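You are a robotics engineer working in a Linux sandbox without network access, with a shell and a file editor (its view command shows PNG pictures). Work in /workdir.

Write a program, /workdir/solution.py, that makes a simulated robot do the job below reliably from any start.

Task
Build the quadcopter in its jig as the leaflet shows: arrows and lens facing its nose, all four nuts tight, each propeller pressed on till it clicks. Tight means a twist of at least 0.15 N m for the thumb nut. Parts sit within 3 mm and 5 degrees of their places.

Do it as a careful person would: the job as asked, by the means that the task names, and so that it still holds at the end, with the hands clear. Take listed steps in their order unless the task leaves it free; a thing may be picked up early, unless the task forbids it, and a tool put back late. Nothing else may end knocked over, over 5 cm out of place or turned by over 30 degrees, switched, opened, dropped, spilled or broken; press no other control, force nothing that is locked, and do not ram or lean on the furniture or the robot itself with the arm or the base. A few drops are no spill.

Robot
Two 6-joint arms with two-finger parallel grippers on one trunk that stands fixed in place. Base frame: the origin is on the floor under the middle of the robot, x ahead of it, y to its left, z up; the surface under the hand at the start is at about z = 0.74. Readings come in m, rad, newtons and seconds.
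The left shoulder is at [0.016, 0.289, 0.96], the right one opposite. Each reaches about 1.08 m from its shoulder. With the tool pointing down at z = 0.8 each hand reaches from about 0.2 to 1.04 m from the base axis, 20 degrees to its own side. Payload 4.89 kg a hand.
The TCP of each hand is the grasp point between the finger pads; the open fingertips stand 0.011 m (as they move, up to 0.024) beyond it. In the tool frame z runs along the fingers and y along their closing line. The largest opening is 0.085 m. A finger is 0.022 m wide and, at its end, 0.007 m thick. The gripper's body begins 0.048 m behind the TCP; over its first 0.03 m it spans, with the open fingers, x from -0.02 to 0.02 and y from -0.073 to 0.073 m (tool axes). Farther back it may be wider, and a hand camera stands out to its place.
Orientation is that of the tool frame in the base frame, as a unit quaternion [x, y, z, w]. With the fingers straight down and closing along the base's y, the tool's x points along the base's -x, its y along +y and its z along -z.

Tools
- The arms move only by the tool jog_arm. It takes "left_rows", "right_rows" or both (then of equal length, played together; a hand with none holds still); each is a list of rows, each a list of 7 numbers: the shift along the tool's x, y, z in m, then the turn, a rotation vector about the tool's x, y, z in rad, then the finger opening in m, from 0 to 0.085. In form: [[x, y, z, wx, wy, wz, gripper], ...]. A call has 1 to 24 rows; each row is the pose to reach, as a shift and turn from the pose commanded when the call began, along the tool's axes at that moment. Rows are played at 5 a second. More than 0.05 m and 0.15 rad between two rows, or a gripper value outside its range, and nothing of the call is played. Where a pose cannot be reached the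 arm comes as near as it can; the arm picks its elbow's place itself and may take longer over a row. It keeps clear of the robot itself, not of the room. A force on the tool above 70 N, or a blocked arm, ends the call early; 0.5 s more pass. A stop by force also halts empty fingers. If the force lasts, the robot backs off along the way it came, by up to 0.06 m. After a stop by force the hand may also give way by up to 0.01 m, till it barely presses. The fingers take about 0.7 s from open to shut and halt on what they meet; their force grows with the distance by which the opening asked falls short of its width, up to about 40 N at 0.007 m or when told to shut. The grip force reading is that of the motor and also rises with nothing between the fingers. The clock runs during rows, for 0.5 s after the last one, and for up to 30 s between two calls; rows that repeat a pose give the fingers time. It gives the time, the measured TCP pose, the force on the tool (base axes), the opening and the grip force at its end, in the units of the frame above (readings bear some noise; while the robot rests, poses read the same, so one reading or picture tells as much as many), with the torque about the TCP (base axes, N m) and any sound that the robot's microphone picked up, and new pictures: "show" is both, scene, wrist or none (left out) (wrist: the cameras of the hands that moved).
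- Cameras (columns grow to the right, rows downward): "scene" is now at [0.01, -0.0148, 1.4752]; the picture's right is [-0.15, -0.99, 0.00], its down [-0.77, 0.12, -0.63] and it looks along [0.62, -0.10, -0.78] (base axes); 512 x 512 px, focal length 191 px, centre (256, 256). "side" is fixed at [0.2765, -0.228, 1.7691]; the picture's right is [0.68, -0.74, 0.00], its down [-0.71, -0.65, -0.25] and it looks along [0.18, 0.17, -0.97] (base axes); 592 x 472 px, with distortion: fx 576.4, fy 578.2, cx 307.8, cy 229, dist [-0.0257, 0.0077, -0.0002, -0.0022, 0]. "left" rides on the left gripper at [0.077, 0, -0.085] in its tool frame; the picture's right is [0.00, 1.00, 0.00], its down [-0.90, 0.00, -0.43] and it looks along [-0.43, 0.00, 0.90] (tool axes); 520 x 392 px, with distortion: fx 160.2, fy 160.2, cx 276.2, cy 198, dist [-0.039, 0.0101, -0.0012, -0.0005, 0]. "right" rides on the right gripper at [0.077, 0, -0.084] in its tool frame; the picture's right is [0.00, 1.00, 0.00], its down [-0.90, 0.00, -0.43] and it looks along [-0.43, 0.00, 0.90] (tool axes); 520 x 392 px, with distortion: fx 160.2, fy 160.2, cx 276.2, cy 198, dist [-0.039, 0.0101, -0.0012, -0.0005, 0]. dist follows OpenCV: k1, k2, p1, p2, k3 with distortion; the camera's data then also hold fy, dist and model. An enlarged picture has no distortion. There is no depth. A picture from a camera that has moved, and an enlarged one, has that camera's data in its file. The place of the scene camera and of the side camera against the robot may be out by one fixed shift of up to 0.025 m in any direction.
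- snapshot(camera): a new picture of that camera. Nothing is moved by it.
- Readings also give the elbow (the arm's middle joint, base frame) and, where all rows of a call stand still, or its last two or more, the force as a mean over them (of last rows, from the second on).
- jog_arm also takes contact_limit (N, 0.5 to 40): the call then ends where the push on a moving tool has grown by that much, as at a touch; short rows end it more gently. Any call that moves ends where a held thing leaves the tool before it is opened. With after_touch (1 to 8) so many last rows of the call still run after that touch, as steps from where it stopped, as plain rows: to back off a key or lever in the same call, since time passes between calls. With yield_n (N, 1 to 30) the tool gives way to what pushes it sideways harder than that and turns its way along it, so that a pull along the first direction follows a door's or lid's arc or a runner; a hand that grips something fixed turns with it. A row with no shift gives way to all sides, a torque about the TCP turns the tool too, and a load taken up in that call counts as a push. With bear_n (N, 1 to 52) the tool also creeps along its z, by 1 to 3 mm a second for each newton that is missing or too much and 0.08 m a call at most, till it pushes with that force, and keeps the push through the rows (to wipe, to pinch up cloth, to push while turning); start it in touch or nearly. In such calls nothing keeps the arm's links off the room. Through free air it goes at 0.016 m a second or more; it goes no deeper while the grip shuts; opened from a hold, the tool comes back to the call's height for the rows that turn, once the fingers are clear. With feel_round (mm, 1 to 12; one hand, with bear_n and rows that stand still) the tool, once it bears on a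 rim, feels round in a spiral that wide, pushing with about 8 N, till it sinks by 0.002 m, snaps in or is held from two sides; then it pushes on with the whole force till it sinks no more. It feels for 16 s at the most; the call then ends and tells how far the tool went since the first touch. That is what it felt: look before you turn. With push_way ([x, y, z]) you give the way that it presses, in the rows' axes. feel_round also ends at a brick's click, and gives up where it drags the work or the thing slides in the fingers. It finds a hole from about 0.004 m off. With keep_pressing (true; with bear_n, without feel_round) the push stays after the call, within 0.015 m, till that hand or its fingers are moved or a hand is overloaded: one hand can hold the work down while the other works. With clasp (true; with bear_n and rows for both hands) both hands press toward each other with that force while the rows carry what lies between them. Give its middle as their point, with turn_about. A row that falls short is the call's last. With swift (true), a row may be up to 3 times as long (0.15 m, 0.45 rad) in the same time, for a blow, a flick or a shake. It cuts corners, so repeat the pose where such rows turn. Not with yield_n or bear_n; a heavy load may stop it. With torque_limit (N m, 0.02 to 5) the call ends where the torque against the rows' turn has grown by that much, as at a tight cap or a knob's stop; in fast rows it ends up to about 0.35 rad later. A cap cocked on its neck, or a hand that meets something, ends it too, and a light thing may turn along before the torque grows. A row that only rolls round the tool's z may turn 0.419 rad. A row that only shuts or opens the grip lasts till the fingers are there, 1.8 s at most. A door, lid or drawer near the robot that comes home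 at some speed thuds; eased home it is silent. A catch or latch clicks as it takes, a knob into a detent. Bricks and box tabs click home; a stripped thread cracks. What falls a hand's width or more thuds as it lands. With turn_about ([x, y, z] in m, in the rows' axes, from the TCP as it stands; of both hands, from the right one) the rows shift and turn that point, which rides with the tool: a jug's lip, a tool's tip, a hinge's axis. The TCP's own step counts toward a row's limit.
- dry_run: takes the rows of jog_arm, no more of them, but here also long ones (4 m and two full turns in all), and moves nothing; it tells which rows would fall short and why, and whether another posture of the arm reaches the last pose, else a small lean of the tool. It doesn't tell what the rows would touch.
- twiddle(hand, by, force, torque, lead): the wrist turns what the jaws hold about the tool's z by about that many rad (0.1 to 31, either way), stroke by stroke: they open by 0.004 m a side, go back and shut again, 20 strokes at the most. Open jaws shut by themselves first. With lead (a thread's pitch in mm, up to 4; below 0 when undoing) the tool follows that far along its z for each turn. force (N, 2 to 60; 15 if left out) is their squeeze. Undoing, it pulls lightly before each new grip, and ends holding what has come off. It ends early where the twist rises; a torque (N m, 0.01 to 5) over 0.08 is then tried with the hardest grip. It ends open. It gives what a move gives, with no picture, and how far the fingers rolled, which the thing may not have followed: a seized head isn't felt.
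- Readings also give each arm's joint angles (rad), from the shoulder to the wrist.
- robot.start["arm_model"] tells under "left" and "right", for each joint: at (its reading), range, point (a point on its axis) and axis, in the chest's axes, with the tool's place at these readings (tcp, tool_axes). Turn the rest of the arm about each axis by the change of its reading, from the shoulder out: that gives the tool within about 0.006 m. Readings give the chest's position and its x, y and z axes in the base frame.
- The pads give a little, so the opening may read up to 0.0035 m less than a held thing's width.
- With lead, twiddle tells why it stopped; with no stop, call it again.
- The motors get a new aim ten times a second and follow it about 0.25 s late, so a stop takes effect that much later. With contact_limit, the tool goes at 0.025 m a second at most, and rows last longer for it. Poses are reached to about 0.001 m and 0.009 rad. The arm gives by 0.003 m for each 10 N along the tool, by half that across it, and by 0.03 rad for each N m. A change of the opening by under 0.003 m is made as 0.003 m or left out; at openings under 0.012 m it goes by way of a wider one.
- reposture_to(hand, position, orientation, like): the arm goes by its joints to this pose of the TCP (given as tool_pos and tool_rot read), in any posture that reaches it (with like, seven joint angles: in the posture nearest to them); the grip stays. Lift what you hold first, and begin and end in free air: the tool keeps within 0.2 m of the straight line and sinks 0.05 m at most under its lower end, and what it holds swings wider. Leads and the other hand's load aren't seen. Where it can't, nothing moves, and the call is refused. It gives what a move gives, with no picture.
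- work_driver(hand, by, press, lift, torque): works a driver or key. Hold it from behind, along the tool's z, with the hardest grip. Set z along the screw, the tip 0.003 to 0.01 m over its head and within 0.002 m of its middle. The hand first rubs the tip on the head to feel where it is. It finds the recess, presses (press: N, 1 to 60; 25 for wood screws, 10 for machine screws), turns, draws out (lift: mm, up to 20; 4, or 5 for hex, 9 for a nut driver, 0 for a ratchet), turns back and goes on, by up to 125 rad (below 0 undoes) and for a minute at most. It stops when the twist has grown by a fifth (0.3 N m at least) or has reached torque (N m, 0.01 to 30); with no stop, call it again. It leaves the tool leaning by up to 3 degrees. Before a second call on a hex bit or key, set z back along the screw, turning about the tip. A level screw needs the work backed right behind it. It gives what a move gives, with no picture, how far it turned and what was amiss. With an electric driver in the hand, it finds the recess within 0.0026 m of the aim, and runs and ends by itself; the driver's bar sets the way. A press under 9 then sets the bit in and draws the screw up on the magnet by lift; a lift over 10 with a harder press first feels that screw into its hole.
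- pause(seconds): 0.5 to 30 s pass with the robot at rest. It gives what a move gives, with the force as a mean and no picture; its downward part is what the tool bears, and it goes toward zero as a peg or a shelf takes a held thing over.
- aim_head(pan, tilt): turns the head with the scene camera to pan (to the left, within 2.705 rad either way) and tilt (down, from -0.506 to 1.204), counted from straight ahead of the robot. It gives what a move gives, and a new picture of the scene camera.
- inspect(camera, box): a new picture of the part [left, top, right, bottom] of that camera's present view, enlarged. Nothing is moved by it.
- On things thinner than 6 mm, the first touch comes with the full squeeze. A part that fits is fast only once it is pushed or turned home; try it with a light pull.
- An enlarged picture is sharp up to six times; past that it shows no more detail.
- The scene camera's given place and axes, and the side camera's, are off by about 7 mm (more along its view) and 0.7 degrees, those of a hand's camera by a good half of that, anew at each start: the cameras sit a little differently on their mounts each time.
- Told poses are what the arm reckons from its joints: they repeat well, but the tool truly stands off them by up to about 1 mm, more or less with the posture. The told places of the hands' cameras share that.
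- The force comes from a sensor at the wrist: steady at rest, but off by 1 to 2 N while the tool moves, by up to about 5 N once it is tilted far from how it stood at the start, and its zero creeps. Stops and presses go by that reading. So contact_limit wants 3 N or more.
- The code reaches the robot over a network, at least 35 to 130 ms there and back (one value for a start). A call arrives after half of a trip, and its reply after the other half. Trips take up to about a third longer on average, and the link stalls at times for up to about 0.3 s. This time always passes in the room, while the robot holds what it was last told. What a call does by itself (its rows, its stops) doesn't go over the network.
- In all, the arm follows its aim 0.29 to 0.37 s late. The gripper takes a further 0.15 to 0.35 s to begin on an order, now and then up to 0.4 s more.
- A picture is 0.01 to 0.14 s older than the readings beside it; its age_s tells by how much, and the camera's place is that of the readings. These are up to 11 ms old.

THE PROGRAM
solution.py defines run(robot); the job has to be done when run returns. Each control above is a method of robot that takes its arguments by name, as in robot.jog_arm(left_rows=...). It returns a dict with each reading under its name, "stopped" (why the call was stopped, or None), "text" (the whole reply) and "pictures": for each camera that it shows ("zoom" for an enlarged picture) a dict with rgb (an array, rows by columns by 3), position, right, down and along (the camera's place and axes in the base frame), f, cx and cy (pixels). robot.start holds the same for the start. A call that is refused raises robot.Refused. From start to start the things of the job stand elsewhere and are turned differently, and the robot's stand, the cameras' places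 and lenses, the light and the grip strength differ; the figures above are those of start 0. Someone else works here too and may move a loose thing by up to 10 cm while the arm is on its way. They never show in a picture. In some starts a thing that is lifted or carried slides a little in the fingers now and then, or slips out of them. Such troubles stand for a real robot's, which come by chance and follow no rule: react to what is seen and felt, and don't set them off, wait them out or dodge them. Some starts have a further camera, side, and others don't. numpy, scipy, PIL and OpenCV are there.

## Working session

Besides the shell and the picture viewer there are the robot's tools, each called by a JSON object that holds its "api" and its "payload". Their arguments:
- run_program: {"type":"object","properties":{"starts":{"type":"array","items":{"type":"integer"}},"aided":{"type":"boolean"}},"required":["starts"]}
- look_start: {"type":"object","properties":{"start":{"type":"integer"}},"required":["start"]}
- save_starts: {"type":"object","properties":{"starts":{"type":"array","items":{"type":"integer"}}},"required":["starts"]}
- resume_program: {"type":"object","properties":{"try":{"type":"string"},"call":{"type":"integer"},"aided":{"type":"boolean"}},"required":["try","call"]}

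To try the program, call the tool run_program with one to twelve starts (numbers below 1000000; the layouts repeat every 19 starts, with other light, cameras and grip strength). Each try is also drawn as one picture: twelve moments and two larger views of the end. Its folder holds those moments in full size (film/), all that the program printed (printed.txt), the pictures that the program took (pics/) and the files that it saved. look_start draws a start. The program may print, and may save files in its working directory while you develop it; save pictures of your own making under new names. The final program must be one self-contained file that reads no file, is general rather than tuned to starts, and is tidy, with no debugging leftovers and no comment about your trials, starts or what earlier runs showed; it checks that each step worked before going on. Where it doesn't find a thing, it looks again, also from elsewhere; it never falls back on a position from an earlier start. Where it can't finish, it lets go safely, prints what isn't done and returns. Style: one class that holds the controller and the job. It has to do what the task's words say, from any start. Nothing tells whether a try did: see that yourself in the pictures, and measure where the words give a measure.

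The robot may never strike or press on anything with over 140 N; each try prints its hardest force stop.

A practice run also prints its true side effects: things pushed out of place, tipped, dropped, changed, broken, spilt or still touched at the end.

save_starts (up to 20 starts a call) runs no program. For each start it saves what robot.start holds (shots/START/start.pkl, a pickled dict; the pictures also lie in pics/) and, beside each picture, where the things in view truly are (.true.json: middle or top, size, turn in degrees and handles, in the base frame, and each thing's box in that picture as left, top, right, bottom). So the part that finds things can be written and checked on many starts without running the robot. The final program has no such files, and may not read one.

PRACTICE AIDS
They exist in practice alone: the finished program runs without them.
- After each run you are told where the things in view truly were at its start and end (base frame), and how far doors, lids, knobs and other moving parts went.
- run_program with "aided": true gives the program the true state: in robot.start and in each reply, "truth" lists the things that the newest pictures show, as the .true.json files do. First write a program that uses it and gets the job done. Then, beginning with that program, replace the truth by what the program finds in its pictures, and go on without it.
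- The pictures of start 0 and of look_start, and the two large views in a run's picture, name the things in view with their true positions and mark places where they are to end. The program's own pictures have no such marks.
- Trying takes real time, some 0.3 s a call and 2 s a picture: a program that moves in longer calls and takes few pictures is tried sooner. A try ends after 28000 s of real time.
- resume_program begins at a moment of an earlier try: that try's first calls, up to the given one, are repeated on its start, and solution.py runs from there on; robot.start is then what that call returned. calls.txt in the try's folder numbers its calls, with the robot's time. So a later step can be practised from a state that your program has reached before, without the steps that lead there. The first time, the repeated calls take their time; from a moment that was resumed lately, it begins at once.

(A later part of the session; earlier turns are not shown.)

```bash
cd /workdir && sed -n 1,420p src/e_job.py
```

```text
# ---------------------------------------------------------------- the robot and its job

TABLE_LEVEL = 0.74      # roughly; the hand cameras measure it
CRUISE = 0.125          # height of the TCP over the mat between places
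STANDOFF = 0.045        # from where a grasp is approached
HOVER = 50              # mm over the frame at which a held part is measured
WIDE_OPEN = 0.085
NUT_PITCH, NUT_TORQUE = 0.8, 0.24


class Setback(Exception):
    """A step did not work, but may on another try."""


def find_mat(view):
    """The middle of the blue mat in a picture of the whole bench."""
    cell = 5 * MM
    x, y = np.mgrid[0.1:1.0:cell, -0.75:0.75:cell]
    ground = np.dstack([x, y, np.full(x.shape, TABLE_LEVEL + MAT_THICKNESS)])
    tint = sample(chroma(view.rgb), view.pixels(ground))
    blue = np.clip(tint[..., 1] - tint[..., 0], -0.4, 0.2)
    inner, outer = (cv2.blur(blue, tuple(np.round((MAT_SIZE[::-1] + rim) / cell).astype(int).tolist())) for rim in (0, 0.08))
    return ground.reshape(-1, 3)[np.argmax(2 * inner - outer)]


class QuadcopterBuilder:
    """Drives the two arms, one at a time, through the steps of the leaflet."""

    def __init__(self, robot):
        self.robot, self.readings = robot, dict(robot.start)
        self.hands = []
        for name, side in (("right", -1), ("left", 1)):
            lens, tool = View(robot.start["pictures"][name]), self.pose_of(name)
            shoulder = np.array(robot.start["arm_model"][name]["point"][0])
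            self.hands.append(Hand(name, side, shoulder, lens, tool.inv() @ lens.told, tool, WIDE_OPEN))
        self.hand = self.hands[0]
        self.seats, self.loose, self.racks = leaflet_steps(), [], []
        self.bench = self.obstacles = None
        self.surveys = self.clicks = 0

    # ------------------------------------------------------------ controls

    def call(self, control, **arguments):
        reply = getattr(self.robot, control)(**arguments)
        self.readings.update(reply)
        self.clicks += any(sound in str(reply.get("heard")) for sound in ("snap", "click"))
        return reply

    def pose_of(self, name):
        return Pose(self.readings[f"{name}_tool_pos"], Rotation.from_quat(self.readings[f"{name}_tool_rot"]).as_matrix())

    @property
    def tool(self):
        return self.pose_of(self.hand.name)

    @property
    def width(self):
        return self.readings[f"{self.hand.name}_gripper_width"]

    def rows(self, poses):
        """These poses as the argument of jog_arm or dry_run."""
        back, rows, twist = self.hand.aim.inv(), [], np.zeros(3)
        for local in (back @ pose for pose in poses):
            ways = rotvec(local.R) * np.ones((2, 1))
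            ways[1] -= 2 * np.pi * unit(ways[1])
            twist = ways[np.argmin(np.linalg.norm(ways - twist, axis=1))]
            rows.append(np.r_[local.p, twist, self.hand.opening].tolist())
        return rows

    def anchor(self):
        """Where the robot chose the commanded pose itself, takes it from the readings."""
        step = self.tool.step_to(self.hand.aim)
        self.hand.aim = self.tool.nudged(np.where(np.abs(step) < [0.9 * MM] * 3 + [0.009] * 3, step, 0))

    def play(self, poses, **options):
        """Leads the hand through poses that lie one row apart. Tells whether a touch ended the move."""
        hand = self.hand
        while poses:
            rows = self.rows(poses[:24])
            too_far = np.linalg.norm(np.diff(np.array(rows)[:, 3:6], axis=0), axis=1) > 0.149
            count = 1 + int(np.argmax(np.r_[too_far, True]))
            reply = self.call("jog_arm", **{f"{hand.name}_rows": rows[:count]}, **options)
            stopped, short = reply["stopped"], "out of reach" in reply["text"]
            at_rest = count > 1 and poses[count - 1] is poses[count - 2]
            hand.aim, poses = poses[count - 1], poses[count:]
            astray = np.abs(self.tool.step_to(hand.aim)) > np.repeat([0.004, 0.03] if at_rest else [0.012, 0.06], 3)
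            if stopped or short or astray.any() or "bear_n" in options:
                self.anchor()
            if hand.load and (self.width < (hand.load.plan.grip.width - 5) * MM or "left the" in (stopped or "")):
                part = self.unload()
                part.pose, part.colour, part.support = self.obstacles.dropped(part.kind.model, part.pose), 0.0, 0.0
                raise Setback(f"the {part.kind.name} slipped out of the fingers")
            if short or (stopped and not options):
                raise Setback(stopped or "the arm fell short")
            if stopped:
                return True
        return False

    def move(self, goal, step=0.045, hold=0, **options):
        return self.play((self.hand.line(self.hand.aim, goal, step) or [goal]) + [goal] * hold, **options)

    def shift(self, way, step=0.045, hold=0, **options):
        return self.move(self.hand.aim.shifted(way), step, hold, **options)

    def set_fingers(self, opening):
        self.hand.opening = float(np.clip(opening, 0, WIDE_OPEN))
        self.move(self.hand.aim, hold=1)

    def settle(self, goal):
        """Comes as near to a pose as the arm can, whose aims go in whole millimetres."""
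        self.move(goal, hold=1)
        for _ in range(3):
            miss = self.tool.step_to(goal)
            miss[np.abs(miss) < [0.58 * MM] * 3 + [0.0055] * 3] = 0
            if not miss.any():
                break
            self.move(self.hand.aim.nudged(np.r_[np.round(miss[:3] / MM) * MM, miss[3:]]))
        self.anchor()

    @property
    def cruise_level(self):
        return (self.bench.mat_level if self.bench else TABLE_LEVEL + MAT_THICKNESS) + CRUISE

    def route(self, start, goal):
        """Poses that lead over the things on the bench, and round the leaflet where it is in the way."""
        step = start.step_to(goal)
        if np.linalg.norm(step[:2]) < 0.01 and np.linalg.norm(step[3:]) < 0.15:
            return self.hand.line(start, goal) or [goal]
        routes, body = [], hull(WIDE_OPEN)
        if load := self.hand.load:
            body = np.concatenate([body, load.held(load.part.kind.model.corners).astype(np.float32)])
        for rise, retreat in ((0, 0), (0.05, 0), (0.05, 0.08), (0.14, 0.15)):
            first, last = (pose.shifted(Z * max(0, self.cruise_level + rise - pose.p[2])) for pose in (start, goal))
            stops = [first, first.shifted(-X * retreat), last.shifted(-X * retreat), last]
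            across = [pose for a, b in itertools.pairwise(stops) for pose in self.hand.line(a, b)]
            nearness = self.obstacles.cost(across[:-1], body).max(initial=0) if self.obstacles else 0
            routes.append((nearness + 0.3 * len(routes), self.hand.line(start, first) + across + self.hand.line(last, goal)))
            if nearness == 0:
                break
        return min(routes, key=lambda route: route[0])[1]

    def travel(self, goal, hold=1):
        self.play(self.route(self.hand.aim, goal) + [goal] * hold)

    def in_reach(self, goals):
        """Whether the arm can travel to one, two, three or four poses in turn."""
        legs = [self.route(a, b) for a, b in itertools.pairwise([self.hand.aim] + goals)]
        path = [pose for leg in legs for pose in leg[::-(len(leg) * len(legs) // 24 + 1)][::-1]]
        try:
            return "fall short" not in self.call("dry_run", **{f"{self.hand.name}_rows": self.rows(path)})["text"]
        except self.robot.Refused:
            return False

    def rise(self):
        """Straight up to the height for travelling. A part that holds the hand back is left where it is."""
        while (way := self.cruise_level - self.hand.aim.p[2]) > MM and self.shift(Z * way, 0.01, contact_limit=15):
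            if not self.hand.load:
                raise Setback("the hand is caught")
            self.let_go()

    def park(self):
        self.travel(pointing_down([0.42, 0.55 * self.hand.side, 1.02]), hold=0)

    def use(self, hand):
        if hand is not self.hand:
            self.park()
            self.hand = hand

    # ------------------------------------------------------------ looking

    def things(self, without=None):
        """Model and pose of everything known to be on the mat or round it."""
        frame = self.hand.frame
        return ([(FRAME.model, frame)] + [(seat.kind.model, frame @ seat.pose) for seat in self.seats if seat.pose]
                + [(part.kind.model, part.pose) for part in self.loose if part is not without])

    def planner(self, without=None):
        self.obstacles = Obstacles(self.bench, self.things(without))
        return Planner(self.obstacles, self.hand)

    def look(self, point, half):
        """An enlarged picture of what lies within half of a point."""
        hand, lens = self.hand, self.hand.lens
        lens.camera = self.tool @ hand.eye @ hand.mount
        size = lens.size * np.clip(2 * half * lens.scale(point) / lens.size[1], 1 / 6, 1)
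        corner = np.clip(lens.pixels(point) - size / 2, 0, lens.size - size)
        box = np.round(np.r_[corner, corner + size]).astype(int).tolist()
        view = View(self.call("inspect", camera=hand.name, box=box)["pictures"]["zoom"], hand.mount, hand.cast)
        fingers = hand_model(round(self.width / MM))
        view.blockers = [(fingers, self.tool)]
        view.behind_hand = view.silhouette(fingers.solids, self.tool, MM)
        return view

    def look_at(self, part):
        """A close picture of a part, in which all other known things are set aside."""
        view = self.look(part.middle, max(0.025, part.kind.model.radius + 0.008))
        own = view.silhouette(part.kind.model.bodies, part.pose)
        colours, depth = view.colours[own], view.depth(part.middle)
        for model, pose in self.things(without=part):
            view.explain(model, pose)
        view.colours[own] = colours
        for model, pose in self.things(without=part):
            view.block(model, pose, depth)
        for other in self.loose:
            if view.depth(other.middle) < depth and np.linalg.norm(other.middle - part.middle) < 0.08:
                view.block(other.kind.model, other.pose)
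        return view

    def stand_to_see(self, point, distance, lean, heading):
        """Brings the camera over a point, from as near to that side as the things about allow."""
        options = [(self.hand.viewpoint(point, distance + rise, max(lean, least), heading + yaw), abs(wrap(yaw)) + 20 * rise + least)
                   for yaw in around(12) for rise in (0, 0.05) for least in (0, 0.4)]
        costs = self.planner().cost([pose for pose, _ in options], WIDE_OPEN) + [cost for _, cost in options]
        for k in np.argsort(costs)[:12]:
            if self.in_reach([options[k][0]]):
                return self.travel(options[k][0])
        raise Setback("there is no place to look from")

    def find_frame(self, guess):
        """Looks for the frame in its jig from ever higher up. Returns its pose and the picture."""
        for distance in (0.3, 0.38, 0.46):
            self.travel(self.hand.viewpoint(guess, distance, 0, 0))
            view = self.look(guess, 0.4 * distance)
            view.cast = self.hand.cast = np.median(chroma(view.rgb).reshape(-1, 2), 0) - MAT_CHROMA
            level = TABLE_LEVEL + MAT_THICKNESS
            found = [locate(FRAME, [view], place, 0, [level]) for place, area in view.blobs(FRAME.colours, level + MAT_BELOW_FRAME)
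                     if 0.4 < area / FRAME.area < 2]
            best = max(found, key=lambda part: part.colour, default=None)
            if best and best.colour > 0.5:
                return best.pose, view
        raise Setback("the frame was not found")

    def calibrate(self, guess):
        """Measures the frame and how this hand's camera sits: by four pictures, and a touch for the height."""
        hand = self.hand
        hand.opening, hand.mount = 0.06, Pose()
        frame, wide = self.find_frame(guess)
        views, middle = [wide], frame(Z * 0.01)
        for heading, distance, lean in ((-1.5, 0.18, 0.35), (1.5, 0.2, 0.3), (0, 0.19, 0.1)):
            self.travel(hand.viewpoint(middle, distance, lean, heading))
            views.append(self.look(middle, 0.066))
        mount, frame, support = fit_mount(FRAME.model, frame, views)
        if support < 0.25:
            raise Setback("the camera could not be calibrated")
        hand.opening = 0.0
        self.travel(pointing_down(frame(Z * 0.09), frame.yaw), hold=2)
        for depth, step in ((0.09, 0.005), (0.008, MM)):
            if not self.shift(-Z * depth, step, contact_limit=4):
                raise Setback("the frame was not felt")
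            error = self.tool.p[2] - reach(0) * MM - frame.p[2]
            self.shift(Z * 0.003, hold=1)
        self.shift(Z * 0.06, 0.02)
        if abs(error) > 0.02:
            raise Setback("something lies on the frame")
        hand.mount, hand.frame = mount.shifted(-error * hand.eye.R[2]), frame.shifted(error * Z)

    def set_up(self):
        for self.hand in self.hands:
            self.park()
        guess = find_mat(View(self.call("aim_head", pan=0.0, tilt=0.95)["pictures"]["scene"]))
        for hand in self.hands:
            self.use(hand)
            self.retry(lambda: self.calibrate(guess), 3)
            self.bench = self.bench or Bench(hand.frame)
            guess = hand.frame.p
            self.sweep()
        self.racks = [(part.kind.model, part.pose) for part in self.loose if part.kind in RACKED]

    def sweep(self):
        """Searches this hand's half of the bench, from other places each time."""
        hand = self.hand
        hand.opening = WIDE_OPEN
        dx, dy, heading = [(0, 0, 0), (-0.04, 0.06, 0.6), (0.03, -0.05, -0.6)][self.surveys % 3]
        for x, y in ((-0.08, 0.1), (0.12, 0.1), (0.12, 0.3), (-0.08, 0.3)):
            point = np.r_[hand.frame.p[:2] + [x + dx, (y + dy) * hand.side], self.bench.mat_level]
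            self.travel(hand.viewpoint(point, 0.3, 0.17, heading))
            view = self.look(point, 0.16)
            if not self.surveys:
                self.bench.record(view)
                self.bench.outline_leaflet()
            self.spot(view)

    def survey(self):
        self.surveys += 1
        for hand in sorted(self.hands, key=lambda hand: hand is not self.hand):
            self.use(hand)
            self.sweep()

    def look_round(self, point):
        point = np.r_[point[:2], self.bench.mat_level]
        self.hand.opening = WIDE_OPEN
        self.stand_to_see(point, 0.28, 0.1, 0)
        self.spot(self.look(point, 0.15))

    def spot(self, view, keep=None):
        """Brings the loose parts up to date by a picture just taken from above, and maps all else as obstacles."""
        self.loose = [part for part in self.loose if part is keep or not view.shows(part.middle, part.kind.model.radius / 2)
                      or colour_fit(part.kind.model, part.pose, [view]) > 0.1]
        for model, pose in self.things():
            view.explain(model, pose)
        wanted = list(dict.fromkeys(seat.kind for seat in self.seats if not seat.pose))
        for colour in dict.fromkeys(kind.colours[0] for kind in wanted):
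            family, tried = [kind for kind in wanted if kind.colours[0] == colour], []
            while patch := next(self.patches(view, family, tried), None):
                tried.append(patch[0])
                if part := self.identify(*patch):
                    self.loose.append(part)
                    view.explain(part.kind.model, part.pose)
        surplus = [part for kind in wanted for part in self.ranked(kind)[self.needed(kind):]]
        self.loose = [part for part in self.loose if part is keep or part not in surplus or part.merit > 1.25]
        self.bench.record(view)

    def needed(self, kind):
        return sum(seat.kind is kind and not seat.pose for seat in self.seats)

    def ranked(self, kind):
        """The loose parts of a kind, those first that are the least in doubt."""
        return sorted((part for part in self.loose if part.kind is kind),
                      key=lambda part: -part.merit - 0.3 * (part.pose.R[2, 2] > 0.98))

    def patches(self, view, family, tried):
        """Patches of colour near the mat that may be parts: their places, and the kinds that fit their size."""
        bench = self.bench
        for place, area in view.blobs([colour for kind in family for colour in kind.colours], bench.mat_level + 0.008):
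            kinds = [kind for kind in family if 0.3 < area / kind.area < 3]
            if (kinds and view.shows(place, 0.012) and np.all(np.abs(place - self.hand.frame.p)[:2] < MAT_SIZE / 2 + 0.18)
                    and not bench.leaflet[tuple(bench.cells(place))]
                    and all(np.linalg.norm(place - other) > 0.004 for other in tried)):
                yield place, kinds

    def identify(self, place, kinds):
        """The new part that a closer picture shows at that place, if any."""
        view = self.look(place, max(0.04, *(kind.model.radius + 0.01 for kind in kinds)))
        for model, pose in self.things():
            view.explain(model, pose)
        part = max((locate(kind, [view], place, *self.floors(kind, place)) for kind in kinds),
                   key=lambda part: part.support + colour_fit(part.kind.model, part.pose, [view], cap=1))
        round_it = view.colours[view.ring(part.kind.model.bodies, part.pose, 3 * MM, 12 * MM) & ~view.behind_hand]
        on_bench = np.isin(round_it, (MAT, WOOD, BLACK, KNOWN)).sum() > 0.55 * len(round_it)
        return part if part.likely and on_bench and not any(part.overlaps(other) for other in self.loose) else None

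    def floors(self, kind, place):
        """The height of the ground there, and the heights at which a part of that kind may rest."""
        floors, frame = self.bench.levels(place, min(kind.model.radius, 0.025)), self.hand.frame
        if kind in RACKED:
            floors.append(self.bench.mat_level + RACK_HEIGHT)
        if np.abs(place - frame.p)[:2].max() < 0.06:
            floors += list(frame.p[2] + np.array([3, 18, 34]) * MM)
        return floors[0], floors

    # ------------------------------------------------------------ taking a part

    def free_sites(self, part):
        reserved = self.racks + [(seat.kind.model, self.hand.frame @ seat.pose_at(seat.height))
                                 for seat in self.seats if not seat.carrier]
        return self.obstacles.free_sites(part.kind.model.radius, part.middle, reserved)

    def plans(self, part, seat):
        """Ways to bring a part to its seat, or else to a better place on the bench, best first."""
        planner = self.planner(without=part)
        direct = sorted(planner.to_seat(part, self.hand.frame @ seat.pose_at(seat.height)))[:16] if seat else []
        yield from (plan for plan in direct if plan.cost < 9)
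        yield from sorted([plan for plan in direct if plan.cost >= 9] + planner.to_bench(part, self.free_sites(part)))

    def plan(self, part, seat):
        """The best of them that the arm can follow."""
        for plan in self.plans(part, seat):
            pick, place = plan.pick, plan.target @ plan.grasp
            approaches = [end.backed(distance) for end in (pick, place) for distance in (STANDOFF / 2, STANDOFF)]
            if (self.obstacles.cost(approaches, hull(plan.opening)).max() < 100
                    and self.in_reach([pick.backed(STANDOFF), pick, place, place.backed(STANDOFF)])):
                return plan
        return None

    def relocate(self, part, views):
        kind = part.kind
        lowest, (ground, any_floor) = part.pose(kind.model.corners)[:, 2].min(), self.floors(kind, part.middle)
        for floors in ([max(lowest, ground)] + [None] * (len(views) > 1), any_floor):
            found = locate(kind, views, part.middle, ground, floors, [part.pose])
            if found.likely and colour_fit(kind.model, found.pose, views[-1:]) > 0.35:
                foot = min(found.pose(kind.model.corners), key=lambda corner: corner[2])
                sunk = self.bench.ground[tuple(self.bench.cells(foot))] - foot[2]
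                part.pose = found.pose.shifted(Z * sunk * (0 < sunk < 3 * MM))
                part.colour, part.support, part.lead = found.colour, found.support, found.lead
                self.loose = [other for other in self.loose if other is part or not part.overlaps(other)]
                return
        self.loose.remove(part)
        raise Setback(f"the {kind.name} is no longer where it was")

    def measure(self, part, seat):
        """Looks at a loose part from above, from the side if it leaves a doubt, and from the start of the grasp."""
        hand, kind = self.hand, part.kind
        plan = next(self.plans(part, seat), None)
        heading = hand.heading(plan.pick) if plan and plan.fits else 0.0
        hand.opening = 0.06
        self.stand_to_see(part.middle, 0.2, 0, heading)
        views = [self.look_at(part)]
        self.relocate(part, views)
        self.spot(self.look(part.middle, 0.09), keep=part)
        plan = self.plan(part, seat)
        doubtful = kind is CAMERA or part.pose.R[2, 2] < 0.98 or not plan
        for side in (0, 1.2):
            if doubtful or part.lead < 0.1:
                self.stand_to_see(part.middle, 0.19, 0.55, side + (part.pose.yaw + np.pi if kind is CAMERA else heading + 1))
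                views.append(self.look_at(part))
                self.relocate(part, views)
                plan, doubtful = self.plan(part, seat), False
        if plan:
            self.travel(plan.pick.backed(STANDOFF))
            views.append(self.look_at(part))
            self.relocate(part, views)

    def approach(self, pick, opening):
        """Brings the open fingers down round a part."""
        self.hand.opening = opening
        self.travel(pick.backed(STANDOFF), hold=3)
        if self.move(pick.backed(3 * MM), 0.005, contact_limit=6):
            self.move(pick.backed(STANDOFF), 0.01)
            raise Setback("the fingers met something beside the part")
        self.settle(pick.backed(3 * MM))
```

```bash
cd /workdir && sed -n 420,830p src/e_job.py
```

```text
        self.settle(pick.backed(3 * MM))
        self.move(self.hand.aim.backed(-3 * MM), MM, contact_limit=5)

    def pinch(self, tool, opening, width):
        """Brings what lies between the fingers to their middle, and leaves it there."""
        self.approach(tool, opening)
        self.set_fingers(width)
        self.set_fingers(opening)
        self.move(tool.backed(STANDOFF), 0.012)

    def grip(self, part, plan):
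        hand = self.hand
        self.approach(plan.pick, plan.opening)
        self.set_fingers((plan.grip.width - 8) * MM)
        self.loose.remove(part)
        hand.load = Load(part, plan, Pose(self.tool.inv()(plan.pick.p) * [1, 0, 1]) @ plan.grasp.inv())
        if not (-3.6 < self.width / MM - plan.grip.width < 1.6 and self.measure_load(lifted=False)):
            self.let_go()
            raise Setback(f"the {part.kind.name} was not gripped squarely")

    def measure_load(self, lifted=True):
        """Finds from a picture how the part lies in the fingers. Tells whether the picture bears that out.

        Just gripped, its height is known and its place is sought. Once lifted, it can only slide down, tip or spin.
        """
        load, tool = self.hand.load, self.tool
        kind = load.part.kind
        view = self.look_at(Part(kind, tool @ load.held))
        expected = view.camera @ load.seen if lifted else tool @ load.held
        across, pivot = tool.R[:, 1], tool(Z * 0.018)
        down = unit(across * across[2] - Z)
        axes = np.stack([np.cross(across, down), across, down], 1)
        guesses, play = [(0, 0, 0)], 0.002 if np.abs(expected.R[2]).max() > 0.999 else 0.05
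        if lifted:
            twists = [(0, 0), (-0.1, 0), (0.1, 0)] + [(0, spin) for spin in (-0.2, -0.1, 0.1, 0.2)] * (kind in PROPELLERS)
            guesses, play = [(drop * MM, pitch, spin) for drop in (0, 2.5, 5.5) for pitch, spin in twists], 0.002
            if kind is ARM:
                motor_down = np.sign(axes[:, 0] @ -expected.R[:, 0])
                guesses, play = guesses + [(2 * MM, pitch * motor_down, 0) for pitch in np.arange(0.2, 1.9, 0.1)], 0.015
        fits = []
        for drop, pitch, spin in guesses:
            start = expected.turned(pitch * across + spin * down, pivot).shifted(drop * down)
            room = np.array([0.1, 0.4, 1.5 if drop else 0.3] if lifted else [1.5, 1, 0.05]) * MM
            stiffness = leeway(room, [0.002, 0.1 if pitch else play, 0.04 if spin else 0.02], axes, pivot + drop * down - start.p)
            pose, support = fit_edges(kind.model, start, [view], (1.5, 1, 0.6, 0.4, 0.3), stiffness)
            colour = colour_fit(kind.model, pose, [view])
            fits.append((support + 0.4 * colour - 0.08 * bool(pitch) - 0.03 * bool(drop), colour, pose))
        _, colour, pose = max(fits, key=lambda fit: fit[0])
        load.held, load.seen = tool.inv() @ pose, view.camera.inv() @ pose
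        return colour > 0.3

    def unload(self):
        """Counts the held part as loose again, where it now is."""
        load, self.hand.load = self.hand.load, None
        load.part.pose = self.tool @ load.held
        self.loose.append(load.part)
        return load.part

    def let_go(self):
        opening = max(self.hand.load.plan.opening, self.width + 0.005)
        self.unload()
        self.set_fingers(opening)
        self.move(self.hand.aim.backed(STANDOFF), 0.012, hold=1)

    def set_down(self, target):
        """Stands the held part on the bench."""
        load = self.hand.load
        place = target @ load.held.inv()
        self.travel(place.shifted(Z * 0.03))
        self.move(place.shifted(Z * 0.012), 0.005, contact_limit=5)
        self.shift(-Z * 0.015, 1.5 * MM, contact_limit=4)
        self.let_go()

    def put_aside(self):
        """Sets the held part down on a free place, the way up that it was or was to be, or as near to that as it can."""
        load, planner = self.hand.load, self.planner()
        part, grasp, sites = load.part, load.held.inv(), self.free_sites(load.part)
        ups = [eased(pose.R[2], grasp.R[:, 2], limit)[0] for pose, limit in ((load.plan.target, 0.96), (part.pose, 0.85))]
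        options = [planner.set_down(part.kind, grasp, load.plan.opening, up, drop, some, self.hand.heading(self.hand.aim))
                   for up in ups for some in (sites[::2], sites[1::2]) for drop in (0, 0.006, 0.012)]
        for cost, target in sorted(options, key=lambda option: option[0]):
            if target and self.in_reach([target @ grasp]):
                return self.set_down(target)
        raise Setback(f"there is no room for the {part.kind.name}")

    # ------------------------------------------------------------ fitting a part

    def load_height(self):
        """How far over the frame the held part is, in mm."""
        return (self.hand.frame.inv() @ self.tool @ self.hand.load.held).p[2] / MM

    def lower(self, seat):
        """Lowers the held part till it bears, slowly where it may meet something. Returns its height."""
        height = top = self.load_height()
        poses = []
        while height > seat.rest - 2:
            height -= 1.5 if min(abs(height - seat.entry - 1), abs(height - seat.rest)) < 5 else 4
            poses.append(self.hand.aim.shifted(Z * (height - top) * MM))
        self.play(poses, contact_limit=7)
        return self.load_height()

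    def work_down(self, seat, spiral):
        """Lowers the held part, feels for the way in if it stays on top, and pushes it on if it binds."""
        height = self.lower(seat)
        if height > seat.inside:
            self.play([self.hand.aim] * 2, bear_n=9, feel_round=spiral)
            height = self.lower(seat)
        for force in (9, 12, 15):
            if seat.rest + 2 < height < seat.inside:
                self.play([self.hand.aim] * 5, bear_n=force)
                height = self.lower(seat)
        return height

    def insert(self, seat):
        """Brings the held part down onto its posts, pins, shaft or cradle. Tells whether it went all the way."""
        load = self.hand.load

        def hover():
            return Pose(self.hand.frame(seat.pose_at(HOVER).p), load.plan.target.R) @ load.held.inv()

        if seat.carrier:
            self.travel(hover() @ Pose([-0.008, 0.026, -0.008]))
            self.measure_shaft(seat)
            self.move(hover().backed(0.008))
        self.travel(hover())
        for spiral in (2, 3, 4):
            if not self.measure_load() or load.held.R[2, 2] > -0.98:
                raise Setback(f"the {seat.name} has shifted in the fingers")
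            self.settle(hover())
            height = self.work_down(seat, spiral)
            if height < seat.inside:
                if seat.carrier and self.measure_load():
                    pose = self.tool @ load.held
                    self.move(self.hand.aim.turned(Z * wrap(load.plan.target.yaw - pose.yaw), pose.p))
                return height < seat.rest + 2.6
            self.shift(Z * (HOVER - height) * MM, 0.006, hold=1)
        raise Setback(f"the {seat.name} does not go in")

    def measure_shaft(self, seat):
        """Moves a propeller's seat to where a picture shows its motor."""
        frame, motor = self.hand.frame, np.array([MOTOR, 0, 20]) * MM
        view = self.look((frame @ seat.carrier.pose)(motor), 0.03)
        view.block(seat.kind.model, self.tool @ self.hand.load.held)
        arm, support = fit_edges(ARM.model, frame @ seat.carrier.pose, [view], (2, 1.5, 1, 0.6, 0.4),
                                 leeway([MM, MM, 0.05 * MM], [0.0005, 0.0005, 0.02]))
        if support > 0.2:
            seat.x, seat.y, _ = (frame.inv() @ arm)(motor) / MM

    def screw_down(self):
        """Turns the held nut till it is tight. Tells whether it came tight."""
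        hand = self.hand
        self.unload()
        for _ in range(6):
            stopped = self.call("twiddle", hand=hand.name, by=31, force=20, torque=NUT_TORQUE, lead=NUT_PITCH)["stopped"]
            hand.aim, hand.opening = self.tool, self.width
            if stopped:
                break
        self.move(hand.aim.backed(STANDOFF), 0.012, hold=1)
        return "torque asked for" in (stopped or "")

    def press_home(self, seat):
        """Pushes on a propeller's hub with the shut fingers. Tells whether it clicked."""
        hand, clicks = self.hand, self.clicks
        over = pointing_down(hand.frame(seat.pose_at(seat.height + 26 + reach(0)).p), hand.heading(hand.aim))
        self.travel(over.backed(0.02))
        self.set_fingers(0)
        self.settle(over)
        if self.shift(-Z * 0.014, 1.5 * MM, contact_limit=5):
            for force in (15, 25, 35, 45):
                self.play([hand.aim] * 6, bear_n=force)
                if self.clicks > clicks:
                    break
        self.move(over.backed(0.03), 0.01, hold=2)
        self.set_fingers(0.04)
        return self.clicks > clicks

    def fasten(self, seat, part):
        """Leaves a part in its seat, screwed or pressed home if it needs that, and checks it by a picture."""
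        if seat.kind is NUT:
            seat.fast = self.screw_down()
        elif self.hand.load:
            self.let_go()
        if seat.carrier:
            seat.fast |= self.press_home(seat)
        model, part.pose = part.kind.model, upright(self.hand.frame(seat.pose_at(seat.height).p), part.pose.yaw)
        views = [self.look_at(part)]
        part.pose, part.support = fit_edges(model, part.pose, views, (2, 1.5, 1, 0.6, 0.4),
                                            leeway([2 * MM, 2 * MM, 0.02 * MM], [0.0005, 0.0005, 0.05]))
        part.colour = colour_fit(model, part.pose, views)
        self.accept(seat, part, 0.6)

    def accept(self, seat, part, share):
        """Counts a part as fitted if it was measured to be home."""
        pose = self.hand.frame.inv() @ part.pose
        if part.likely and seat.holds(pose, share):
            self.loose.remove(part)
            seat.pose = pose
        return seat.pose is not None

    # ------------------------------------------------------------ keeping the work in its jig

    def stack(self):
        """One model of the frame and of what is fitted on it, but for the arms and propellers."""
        return joined([(BARE_FRAME, Pose())] + [(seat.kind.model, seat.pose_at(seat.height)) for seat in self.seats
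                                               if seat.pose and seat.kind not in (ARM, *PROPELLERS)])

    def measure_work(self, arms):
        """Measures these arms anew from above. Returns how far the frame has strayed from its place."""
        hand, home, stack = self.hand, self.hand.frame, self.stack()
        hand.opening = WIDE_OPEN
        self.travel(hand.viewpoint(home(Z * 0.01), 0.25, 0.08, 0), hold=2)
        view = self.look(home(Z * 0.02), 0.12)
        fingers = view.blockers

        def best_fit(model, starts, blockers, shift, twist):
            view.blockers = fingers + blockers
            stiffness = leeway([shift, shift, 0.1 * MM], [0.001, 0.001, twist])
            return max((fit_edges(model, start, [view], (2, 1.5, 1, 0.6, 0.4), stiffness) for start in starts),
                       key=lambda fit: fit[1] - 0.5 * abs(wrap(fit[0].yaw - starts[0].yaw)))[0]

        frame = best_fit(stack, [home.shifted([x, y, 0]) for x, y in itertools.product((0, -0.004, 0.004, -0.008, 0.008), repeat=2)],
                         [(ARM.model, home @ arm.pose) for arm in arms], 2 * MM, 0.02)
        for arm in arms:
            hubs = [(Model(seat.kind.model.solids[:2]), upright(np.array([MOTOR, 0, seat.height]) * MM))
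                    for seat in self.seats if seat.carrier is arm and seat.pose]
            starts = [frame @ arm.pose_at(0) @ upright(yaw=yaw) for yaw in (0, -0.05, 0.05, -0.1, 0.1)]
            arm.pose = home.inv() @ best_fit(joined([(ARM.model, Pose())] + hubs), starts, [(stack, frame)], 0.4 * MM, 0.04)
        return home.inv()(frame.p)

    def handiest(self, point, yaw, opening):
        """The better of the two ways to bring the fingers down at a point."""
        tools = [pointing_down(point + Z * reach(opening / MM) * MM, yaw + half) for half in around(2)]
        costs = self.planner().cost(tools, opening)
        if costs.min() >= 100:
            self.clear_round(point, 0.05)
            raise Setback("there is no room for the fingers")
        return tools[np.argmin(costs)]

    def push_frame(self, strayed):
        """Pushes the frame back to the far stops of its jig, so that it drops between them."""
        home, points, axis = self.hand.frame, self.stack().points, np.argmax(np.abs(strayed[:2]))
        outward, way = np.eye(3)[axis] * np.sign(strayed[axis]), abs(strayed[axis]) + 0.006
        edge = (points @ outward)[np.abs(points[:, 1 - axis]) < 0.009].max()
        tool = self.handiest(home(outward * (edge + way + 0.010) - Z * 0.004), home.yaw + axis * np.pi / 2, 0.0)
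        self.approach(tool, 0.0)
        self.shift(-home.R @ outward * way, MM, hold=1, contact_limit=6)
        self.move(tool, 0.003)
        self.move(tool.backed(STANDOFF), 0.012)

    def square_up(self):
        """Keeps the frame between its stops and each motor over its rest. Tells whether they were seen to be there."""
        arms = [seat for seat in self.seats if seat.kind is ARM and seat.pose]
        for allowed in (1.8 * MM, 2.2 * MM, 2.5 * MM):
            strayed = self.measure_work(arms)
            swings = {arm: abs(arm.pose_at(0).inv()(arm.pose(X * MOTOR * MM))[1]) for arm in arms}
            if np.abs(strayed).max() < allowed and max(swings.values(), default=0) < allowed:
                return True
            try:
                if np.abs(strayed).max() >= allowed:
                    self.push_frame(strayed)
                    continue
                for arm in (arm for arm in arms if swings[arm] >= allowed):
                    home, opening = self.hand.frame @ arm.pose_at(0), 0.040 + 2 * swings[arm]
                    self.pinch(self.handiest(home([MOTOR * MM, 0, 0.012]), home.yaw, opening), opening, 0.025)
            except Setback:
                self.recover()
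        return False

    # ------------------------------------------------------------ the job

    def hand_for(self, part):
        y = part.middle[1] + 0.06 * self.hand.side
        near, far = self.hands[::-1] if y > 0 else self.hands
        return far if part.tries % 3 == 2 and abs(y) < 0.2 else near

    def in_the_way(self, seat):
        """The loose parts that lie where this seat's part or a later one of its kind is to go, or else the fingers."""
        frame = self.hand.frame
        outlines = [cv2.convexHull((frame @ other.pose_at(0))(other.kind.model.corners)[:, :2].astype(np.float32))
                    for other in self.seats if other.kind is seat.kind and not other.pose]
        parts = [part for part in self.loose
                 if any(z > frame.p[2] + (seat.height - 20) * MM and cv2.pointPolygonTest(outline, (x, y), True) > -0.012
                        for outline in outlines for x, y, z in part.pose(part.kind.model.corners)[::3].tolist())]
        home = frame @ seat.pose_at(seat.height)
        if parts or self.planner().to_seat(Part(seat.kind, home), home):
            return parts
        gaps = {part: np.linalg.norm(part.middle - home(np.array(seat.kind.tips[0]) * MM)) for part in self.loose}
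        return [part for part, gap in gaps.items() if gap == min(gaps.values()) < 0.07]

    def choose(self, seat):
        """The part to move next for a seat: one that is in its way, or the handiest of its kind."""
        if blockers := self.in_the_way(seat):
            return min(blockers, key=lambda part: (part.kind is seat.kind, part.tries))
        if not self.ranked(seat.kind):
            self.survey()
        if not (parts := self.ranked(seat.kind)[:self.needed(seat.kind)]):
            raise Setback(f"no {seat.kind.name} was found")
        place = (self.hand.frame @ seat.pose_at(0)).p
        return min(parts, key=lambda part: part.tries + 0.5 * (self.hand_for(part) is not self.hand)
                   + np.linalg.norm(part.middle - place))

    def advance(self, seat):
        """Moves one part: into the seat if it can, else to where it helps most."""
        self.square_up()
        part = self.choose(seat)
        self.use(self.hand_for(part))
        part.tries += 1
        wanted = seat if part.kind is seat.kind else None
        self.measure(part, wanted)
        if wanted and self.accept(seat, part, 1.0):
            return
        plan = self.plan(part, wanted)
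        if wanted and seat.carries(self.hand.frame.inv() @ part.pose) and plan and plan.fits:
            if seat.kind is NUT:
                self.grip(part, plan)
            return self.fasten(seat, part)
        if plan:
            self.carry(part, plan, seat)
        else:
            self.make_room(part)

    def carry(self, part, plan, seat=None):
        self.grip(part, plan)
        if self.shift(Z * 0.025, 0.005, contact_limit=15):
            raise Setback(f"the {part.kind.name} is caught")
        if plan.fits:
            seat.fast = False
            if self.insert(seat):
                self.fasten(seat, part)
            else:
                self.let_go()
        else:
            self.set_down(plan.target)
            part.tries = 0

    def clear_round(self, point, radius, without=None):
        """Moves away the loose part that is nearest to a point. Tells whether there was one to move."""
        gaps = {part: np.linalg.norm(part.middle - point) for part in self.loose if part is not without}
        near = [part for part, gap in gaps.items() if gap < radius + part.kind.model.radius]
        if part := min(near, key=lambda part: gaps[part] + 0.03 * part.tries, default=None):
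            part.tries += 1
            self.measure(part, None)
            if plan := self.plan(part, None):
                self.carry(part, plan)
                return True
        return False

    def make_room(self, part):
        """For a part that the fingers cannot get at: moves a neighbour, or turns the part by a pinch."""
        if part.tries % 2 and self.clear_round(part.middle, 0.04, without=part):
            return
        for tool, opening in self.planner(without=part).pinches(part):
            if self.in_reach([tool.backed(STANDOFF), tool]):
                return self.pinch(tool, opening, 0.008)
        raise Setback(f"the {part.kind.name} cannot be reached")

    def recover(self):
        """After a setback: comes clear, empties the hand and looks at what lies about."""
        place = self.tool.p
        self.hand.missteps.append(self.tool.backed(-STANDOFF))
        self.rise()
        if self.hand.load:
            self.put_aside()
        if self.bench and self.bench.seen.any():
            with contextlib.suppress(Setback):
                self.look_round(place)

    def retry(self, step, attempts, done=lambda: True):
        """Repeats a step till it has gone through and the work is done."""
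        trouble = None
        for _ in range(attempts):
            try:
                if trouble:
                    self.recover()
                trouble = None
                step()
            except Setback as setback:
                trouble = setback
                print(f"Setback: {setback}")
            if not trouble and done():
                return
        raise trouble or Setback("too many tries")

    def finish(self):
        """Leaves both hands empty and clear of the work."""
        for action in (self.rise, lambda: self.hand.load and self.put_aside(), self.park):
            try:
                action()
            except (Setback, self.robot.Refused):
                self.hand.load = None
                self.set_fingers(self.width + 0.008)

    def build(self):
        square = False
        try:
            self.set_up()
            for seat in self.seats:
                self.retry(lambda: self.advance(seat), 20, lambda: seat.pose)
            square = self.square_up()
        except (Setback, self.robot.Refused) as trouble:
            print(f"Stopped: {trouble}")
        self.finish()
        undone = [seat.name for seat in self.seats if not seat.pose] + ["squaring it up in the jig"] * (not square)
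        print(f"Not done: {', '.join(undone)}" if undone else "The quadcopter is built.")


def run(robot):
    QuadcopterBuilder(robot).build()
```

```bash
cd /workdir && cat dev/t_work2.py && cat dev/rv.py && sed -n 150,275p src/b_vision.py
```

```text
from rv import *
import re
class Fake(QuadcopterBuilder):
    def __init__(s): s.loose=[];s.seats=leaflet_steps();s.hand=type('H',(),{'viewpoint':lambda *a:None})()
    def travel(s,*a,**k):pass
    def look(s,*a): return s.v
for run in sys.argv[1:]:
    V=load(run);F=Fake();L=open(f'/workdir/runs/{run}/log.txt').read().split('\n');name=None
    for l in L:
        if ' == ' in l: name=l.split('== ')[1]
        if ' WORK ' in l and 'propeller' in name:
            k=[s.name for s in F.seats].index(name)+(l is [x for x in L if ' WORK ' in x][-1])
            for i,s in enumerate(F.seats): s.pose=s.pose_at(s.height) if i<k else None
            F.v=V[int(l.split()[1][1:])];F.hand.frame=F.v.frame;t=time.time();st=F.measure_work(F.seats[:4])
            print(run[4:],l.split()[1],k,st[:2]*1e3,np.array([1e3*a.pose_at(0).inv()(a.pose(X*MOTOR*MM))[1] for a in F.seats[:4]]),'%.1f'%(time.time()-t),'old',l[l.index('WORK')+7:])
"""views of a run: V=load('011_start0'); V[n] -> View, with .tool .frame"""
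from lib import *
from util import load_pic
def load(run):
    d=f'/workdir/runs/{run}';meta=pickle.load(open(d+'/views.pkl','rb'));pics=sorted(glob.glob(d+'/pics/*_zoom.json'),key=lambda f:int(f.split('/')[-1].split('_')[0]))
    assert len(meta)==len(pics),(len(meta),len(pics))
    class V(dict):
        def __missing__(s,n):
            m,f=[(m,f) for m,f in zip(meta,pics) if m['n']==n][0]
            v=View(load_pic(f[:-5]),Pose(*m['mount']),m['cast']);v.tool=Pose(*m['tool']);v.frame=m['frame'] and Pose(*m['frame']);v.width=m['width'];v.hand=m['hand']
            fingers=hand_model(round(v.width/MM));v.blockers=[(fingers,v.tool)];v.behind_hand=v.silhouette(fingers.solids,v.tool,MM)
            return v
    return V()
def pt(p,f):
    q=f.inv()@p.pose
    return '%s %s tilt %.1f yaw %.1f c%.2f s%.2f l%.2f'%(p.kind.name,q.p*1e3,np.degrees(angle_between(q.R[:,2],Z)),np.degrees(q.yaw),p.colour,p.support,p.lead)
        best = []
        while len(best) < keep and np.isfinite(scores.max()):
            best.append(np.argmax(scores))
            products = (turns * turns[best[-1]]).sum(1)
            scores[(products[:, 2] if axial else (products.sum(1) - 1) / 2) > 0.9] = -np.inf
        steps = share * random.normal(size=(len(best), brood, 6)) * random.integers(0, 2, (len(best), brood, 6))
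        steps[:, 0] = 0
        steps = steps.reshape(-1, 6)
        centres = np.repeat(centres[best], brood, 0) + reach * steps[:, :3]
        turns = turn(0.25 * steps[:, 3:]) @ np.repeat(turns[best], brood, 0)
    return [Pose(centre - R @ model.centre, R) for centre, R in zip(centres, turns)]


def colour_fit(model, pose, views, cap=np.inf):
    """The share of the model's outline that has its colours, less that of its surroundings.

    Telling marks count several times over, but no more than cap.
    """
    points, normals, paints, _ = model.fine_points
    own = EVIDENCE[model.solids[0].paint] >= 1
    shares = []
    for view in views:
        eye = pose.inv()(view.camera.p)
        weights, pixels = normals @ unit(eye - model.centre), view.pixels(pose(points))
        seen = np.flatnonzero((weights > 0) & view.inside(pixels))
        seen = seen[~model.hidden(points[seen] + 0.1 * MM * normals[seen], eye)]
        u, v = np.round(pixels[seen]).astype(int).T
        counts = weights[seen] * (view.colours[v, u] != KNOWN)
        votes = np.minimum(EVIDENCE_TABLE[paints[seen], view.colours[v, u]], cap)
        agreed = counts @ votes / max(counts.sum(), 0.6 * weights[seen].sum(), 1)
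        ring = view.ring(model.bodies, pose, 1.5 * MM, 4 * MM)
        shares.append(agreed - own[view.colours[ring]].sum() / max(ring.sum(), 1))
    return float(np.mean(shares))


# ---------------------------------------------------------------- fitting by edges

class EdgeSearch:
    """The strength of the picture's edges across each visible edge sample of a model."""

    def __init__(self, view, model, pose, spread):
        index = model.visible(pose.inv()(view.camera.p))
        points = pose(model.points[index])
        keep = view.inside(view.pixels(points), 3) & ~view.blocked(points)
        index, self.points = index[keep], points[keep]
        self.count = len(index)
        if not self.count:
            return
        pixels = view.pixels(self.points)
        along = unit(view.pixels(self.points + 1e-4 * model.tangents[index] @ pose.R.T) - pixels)
        across = along[:, ::-1] * [1, -1]
        self.gain = np.stack([np.einsum("ij,ij->i", view.pixels(self.points + 1e-5 * e) - pixels, across)
                              for e in (X, Y, Z)], 1) / 1e-5
        self.spread = max(spread * view.scale(pose.p), 0.8)
        half = int(np.ceil(2.5 * self.spread)) + 3
        steps = np.arange(-half, half + 1)
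        line = pixels[:, None] + steps[None, :, None] * across[:, None]
        profile = sum(sample(view.tone, line + k * along[:, None]) for k in (-1.5, 0, 1.5)) / 3
        slope = np.linalg.norm(profile[:, 2:] - profile[:, :-2], axis=2)
        before, here, after = slope[:, :-2], slope[:, 1:-1], slope[:, 2:]
        bulge = np.maximum(2 * here - before - after, 1e-6)
        self.offsets = steps[2:-2] + np.clip((after - before) / (2 * bulge), -0.5, 0.5)
        noise = max(0.012, 1.5 * float(np.median(slope)))
        self.peaks = np.where((here >= before) & (here > after), here ** 2 / (here ** 2 + (2 * noise) ** 2), 0)
        self.pull = self.peaks * np.sqrt(here)

    def match(self, expected):
        """The likeliest edge near each expected offset: its offset and its weight."""
        near = np.exp(-0.5 * ((self.offsets - expected[:, None]) / self.spread) ** 2)
        best = np.arange(self.count), np.argmax(self.pull * near, 1)
        return self.offsets[best], self.peaks[best] * near[best]

    def jacobian(self, origin):
        return np.c_[self.gain, np.cross(self.points - origin, self.gain)]


def solve_edges(terms, stiffness, away):
    """The step that lays (search, jacobian) pairs on their edges, and the share of edges met."""
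    step = np.zeros(len(away))
    for _ in range(4):
        A, b, met = stiffness.copy(), -stiffness @ away, 0.0
        for search, J in terms:
            offset, weight = search.match(J @ step)
            A += J.T @ (J * weight[:, None]) / 4
            b += J.T @ (offset * weight) / 4
            met += weight.sum()
        step = np.linalg.solve(A, b)
    return step, met / max(1, sum(search.count for search, _ in terms))


def leeway(shift, twist, axes=np.eye(3), pivot=np.zeros(3)):
    """The stiffness of a prior pose, from its leeway along and about three axes through a pivot."""
    moves = np.block([[axes.T, axes.T @ np.cross(pivot, np.eye(3))], [np.zeros((3, 3)), axes.T]])
    return moves.T @ np.diag(1 / np.r_[np.ones(3) * shift, np.ones(3) * twist] ** 2) @ moves


def fit_edges(model, prior, views, spreads, stiffness, start=None):
    """Slides a model onto the pictures' edges, looking ever less far (mm) for them."""
    pose, support = start or prior, 0.0
    for spread in spreads:
        searches = [EdgeSearch(view, model, pose, spread * MM) for view in views]
        step, support = solve_edges([(s, s.jacobian(pose.p)) for s in searches if s.count],
                                    stiffness, prior.step_to(pose))
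        pose = pose.nudged(step)
    return pose, support


def fit_mount(model, pose, views):
    """Finds how a hand camera sits on its mount from pictures of one level thing."""
    mount, support = Pose(), 0.0
    stiffness = np.diag(1 / np.array([0.01] * 3 + [0.002, 0.002, 0.05] + [0.004] * 3 + [0.008] * 3) ** 2)
    for spread in (6, 5, 4, 3, 2, 1.5, 1, 0.6, 0.4, 0.3, 0.2):
        terms = []
        for view in views:
            view.camera = view.told @ mount
            search = EdgeSearch(view, model, pose, spread * MM)
            if search.count:
                moved = -search.jacobian(view.camera.p)
                terms.append((search, np.c_[search.jacobian(pose.p), moved[:, :3] @ view.told.R,
                                            moved[:, 3:] @ view.told.R]))
        away = np.r_[0, 0, 0, np.cross(Z, pose.R[:, 2]), Pose().step_to(mount)]
        step, support = solve_edges(terms, stiffness, away)
        pose, mount = pose.nudged(step[:6]), mount.nudged(step[6:])
    return mount, pose, support
```

```bash
cd /workdir && grep -nE "WORK|PUSH|BUMP|PINCH" runs/016_start114/log.txt | cut -c1-200 | head -50; cat dev/tw_bump.py
```

```text
30: 101.6 c74     WORK l [-0.  -0.1] []
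41: 139.9 c98     WORK r [0.3 0.1] []
52: 174.3 c120    WORK r [ 0.2 -0.3] []
66: 219.2 c149    WORK l [0.3 0. ] [-0.3]
79: 255.8 c175    WORK l [ 0.4 -0.2] [-0.1  0.2]
93: 296.3 c203    WORK l [-0.3 -0.1] [ 0.1  0.2 -0.7]
109: 354.4 c243    BUMP [0.2 3.6 0. ]
111: 356.1 c245    WORK l [-6.7  3.3] [ 4.   0.1 -5.2  4.8]
113: 373.2 c253    PUSH
114: 375.6 c255    WORK l [-7.1  3.2] [ 5.1  0.1 -4.9  4.5]
116: 392.9 c263    PUSH
117: 395.3 c265    WORK l [4.2 4. ] [ 0.4  0.5 -2.2  0.7]
120: 410.1 c272    PUSH
137: 453.5 c303    WORK r [0.6 1.1] [ 0.1  0.6 -0.7  0.5]
151: 493.6 c330    WORK r [0.6 0.6] [ 0.   1.  -0.7  0.1]
166: 565.7 c371    BUMP [ 0.2 -4.6  0. ]
168: 567.4 c373    WORK r [ 0.5 -3.8] [-0.7 -0.3  0.   1.2]
170: 586.1 c381    PUSH
171: 590.2 c383    WORK r [0.5 0.5] [-0.5  0.2 -0.3  0.8]
184: 629.1 c412    WORK r [-0.4 -0. ] [-0.2  0.3 -0.6  0.9]
197: 669.7 c440    WORK r [-0.3 -0.1] [-0.5  0.2 -0.5  0.9]
210: 714.5 c469    WORK l [-0.1  0.2] [-0.4  0.6 -0.6  0.6]
223: 770.3 c504    BUMP [0.1 5.4 0. ]
225: 772.0 c506    WORK l [9.  5.4] [-2.8  5.4 10.9 -4.7]
227: 790.9 c514    PUSH
228: 792.8 c516    WORK l [-9.   5.3] [ 13.1 -10.9  -6.7   3.5]
230: 811.6 c524    PUSH
231: 813.9 c526    WORK l [-8.4  5.7] [  5.8 -10.6 -12.1  -1.1]
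233: 831.7 c533    PUSH
250: 886.9 c570    BUMP [ 0.4 -3.6  0. ]
252: 888.7 c572    WORK r [ 1.7 -3.2] [-6.3 -4.6 -0.9  0.6]
255: 908.5 c580    PUSH
256: 912.7 c582    WORK r [ 0.8 -0.2] [-5.8 -4.3 -1.   0.7]
258: 930.9 c591    PINCH
260: 946.3 c599    PINCH
261: 949.0 c601    WORK r [1. 0.] [-0.6  0.4 -1.   0.2]
277: 999.3 c629    WORK r [-0.4 -0.2] [ 1.2 -1.3 -0.6 -0.1]
294:1196.0 c656    WORK r [-0.3  0.3] [ 1.3 -0.9 -0.4 -0.3]
311:1389.7 c683    WORK r [-0.3  0.3] [2.9 0.7 0.8 1.8]
313:1405.8 c690    PINCH
314:1408.8 c692    WORK r [ 0.2 -0.3] [ 0.1 -1.5 -0.3 -0.2]
334:1613.8 c721    WORK r [-0.2  0. ] [-0.  -2.1 -1.1 -0.2]
336:1633.1 c730    PINCH
337:1635.8 c732    WORK r [0.1 0.3] [1.8 0.2 0.8 1.2]
354:1833.0 c758    WORK r [-0.2  0.2] [ 0.6 -1.4 -0.8  0.1]
373:1890.5 c797    WORK r [-0.1  0.4] [ 0.7 -1.1 -0.7  0.1]
392:1944.7 c835    WORK r [0.3 0.3] [ 0.7 -0.5 -0.1  0.2]
411:2005.1 c878    WORK r [0.7 0.2] [ 0.5 -0.1  0.3  0.1]
429:2058.8 c915    WORK r [0.6 0.4] [ 0.2 -0.4 -0.2 -0.4]
def TWEAK(B):
    L = {0: (0.51, -0.12), 1: (0.46, -0.02), 2: (0.51, 0.03), 3: (0.51, -0.07), 4: (0.46, -0.12), 5: (0.46, -0.07), 6: (0.51, -0.02), 7: (0.46, 0.03), 8: (0.56, -0.02), 9: (0.51, -0.07), 10: (0.51, -0.07), 11: (0.51, 0.03), 12: (0.41, -0.12), 13: (0.51, -0.12), 14: (0.46, 0.03), 15: (0.51, 0.03), 16: (0.41, -0.02), 17: (0.46, 0.08), 18: (0.46, -0.02)}
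    rng = np.random.default_rng(int(abs(B.readings["right_tool_pos"][0]) * 1e4))
    def bump(s, r, seat, part):
        f = s.hand.frame; lay = min(L, key=lambda k: np.linalg.norm(f.p[:2] - L[k]))
        if lay not in BUMP or seat.name not in ("rear left arm", "camera", "rear left sleeve", "top plate") or getattr(seat, "bumped", 0): return
        seat.bumped = 1; k = rng.integers(4); way = turn(Z * (k * np.pi / 2 + rng.uniform(-.3, .3))) @ X * rng.uniform(.003, .006)
        sx, sy = -np.sign(way[0] + 1e-9), -np.sign(way[1] + 1e-9)
        tool = pointing_down(f(np.array([-27 * sx, -27 * sy, 35.5 + reach(5)]) * MM), 0)
        s.approach(tool, 0.02); s.set_fingers(0); s.shift(Z * .0045, .002, hold=1); s.shift(way, .002, hold=1); s.shift(-Z * .002, .002, hold=1); s.set_fingers(.02); s.shift(Z * .04, .01)
        _say("  BUMP", way * 1e3)
    _wrap("fasten", bump)
BUMP = (0,)
```

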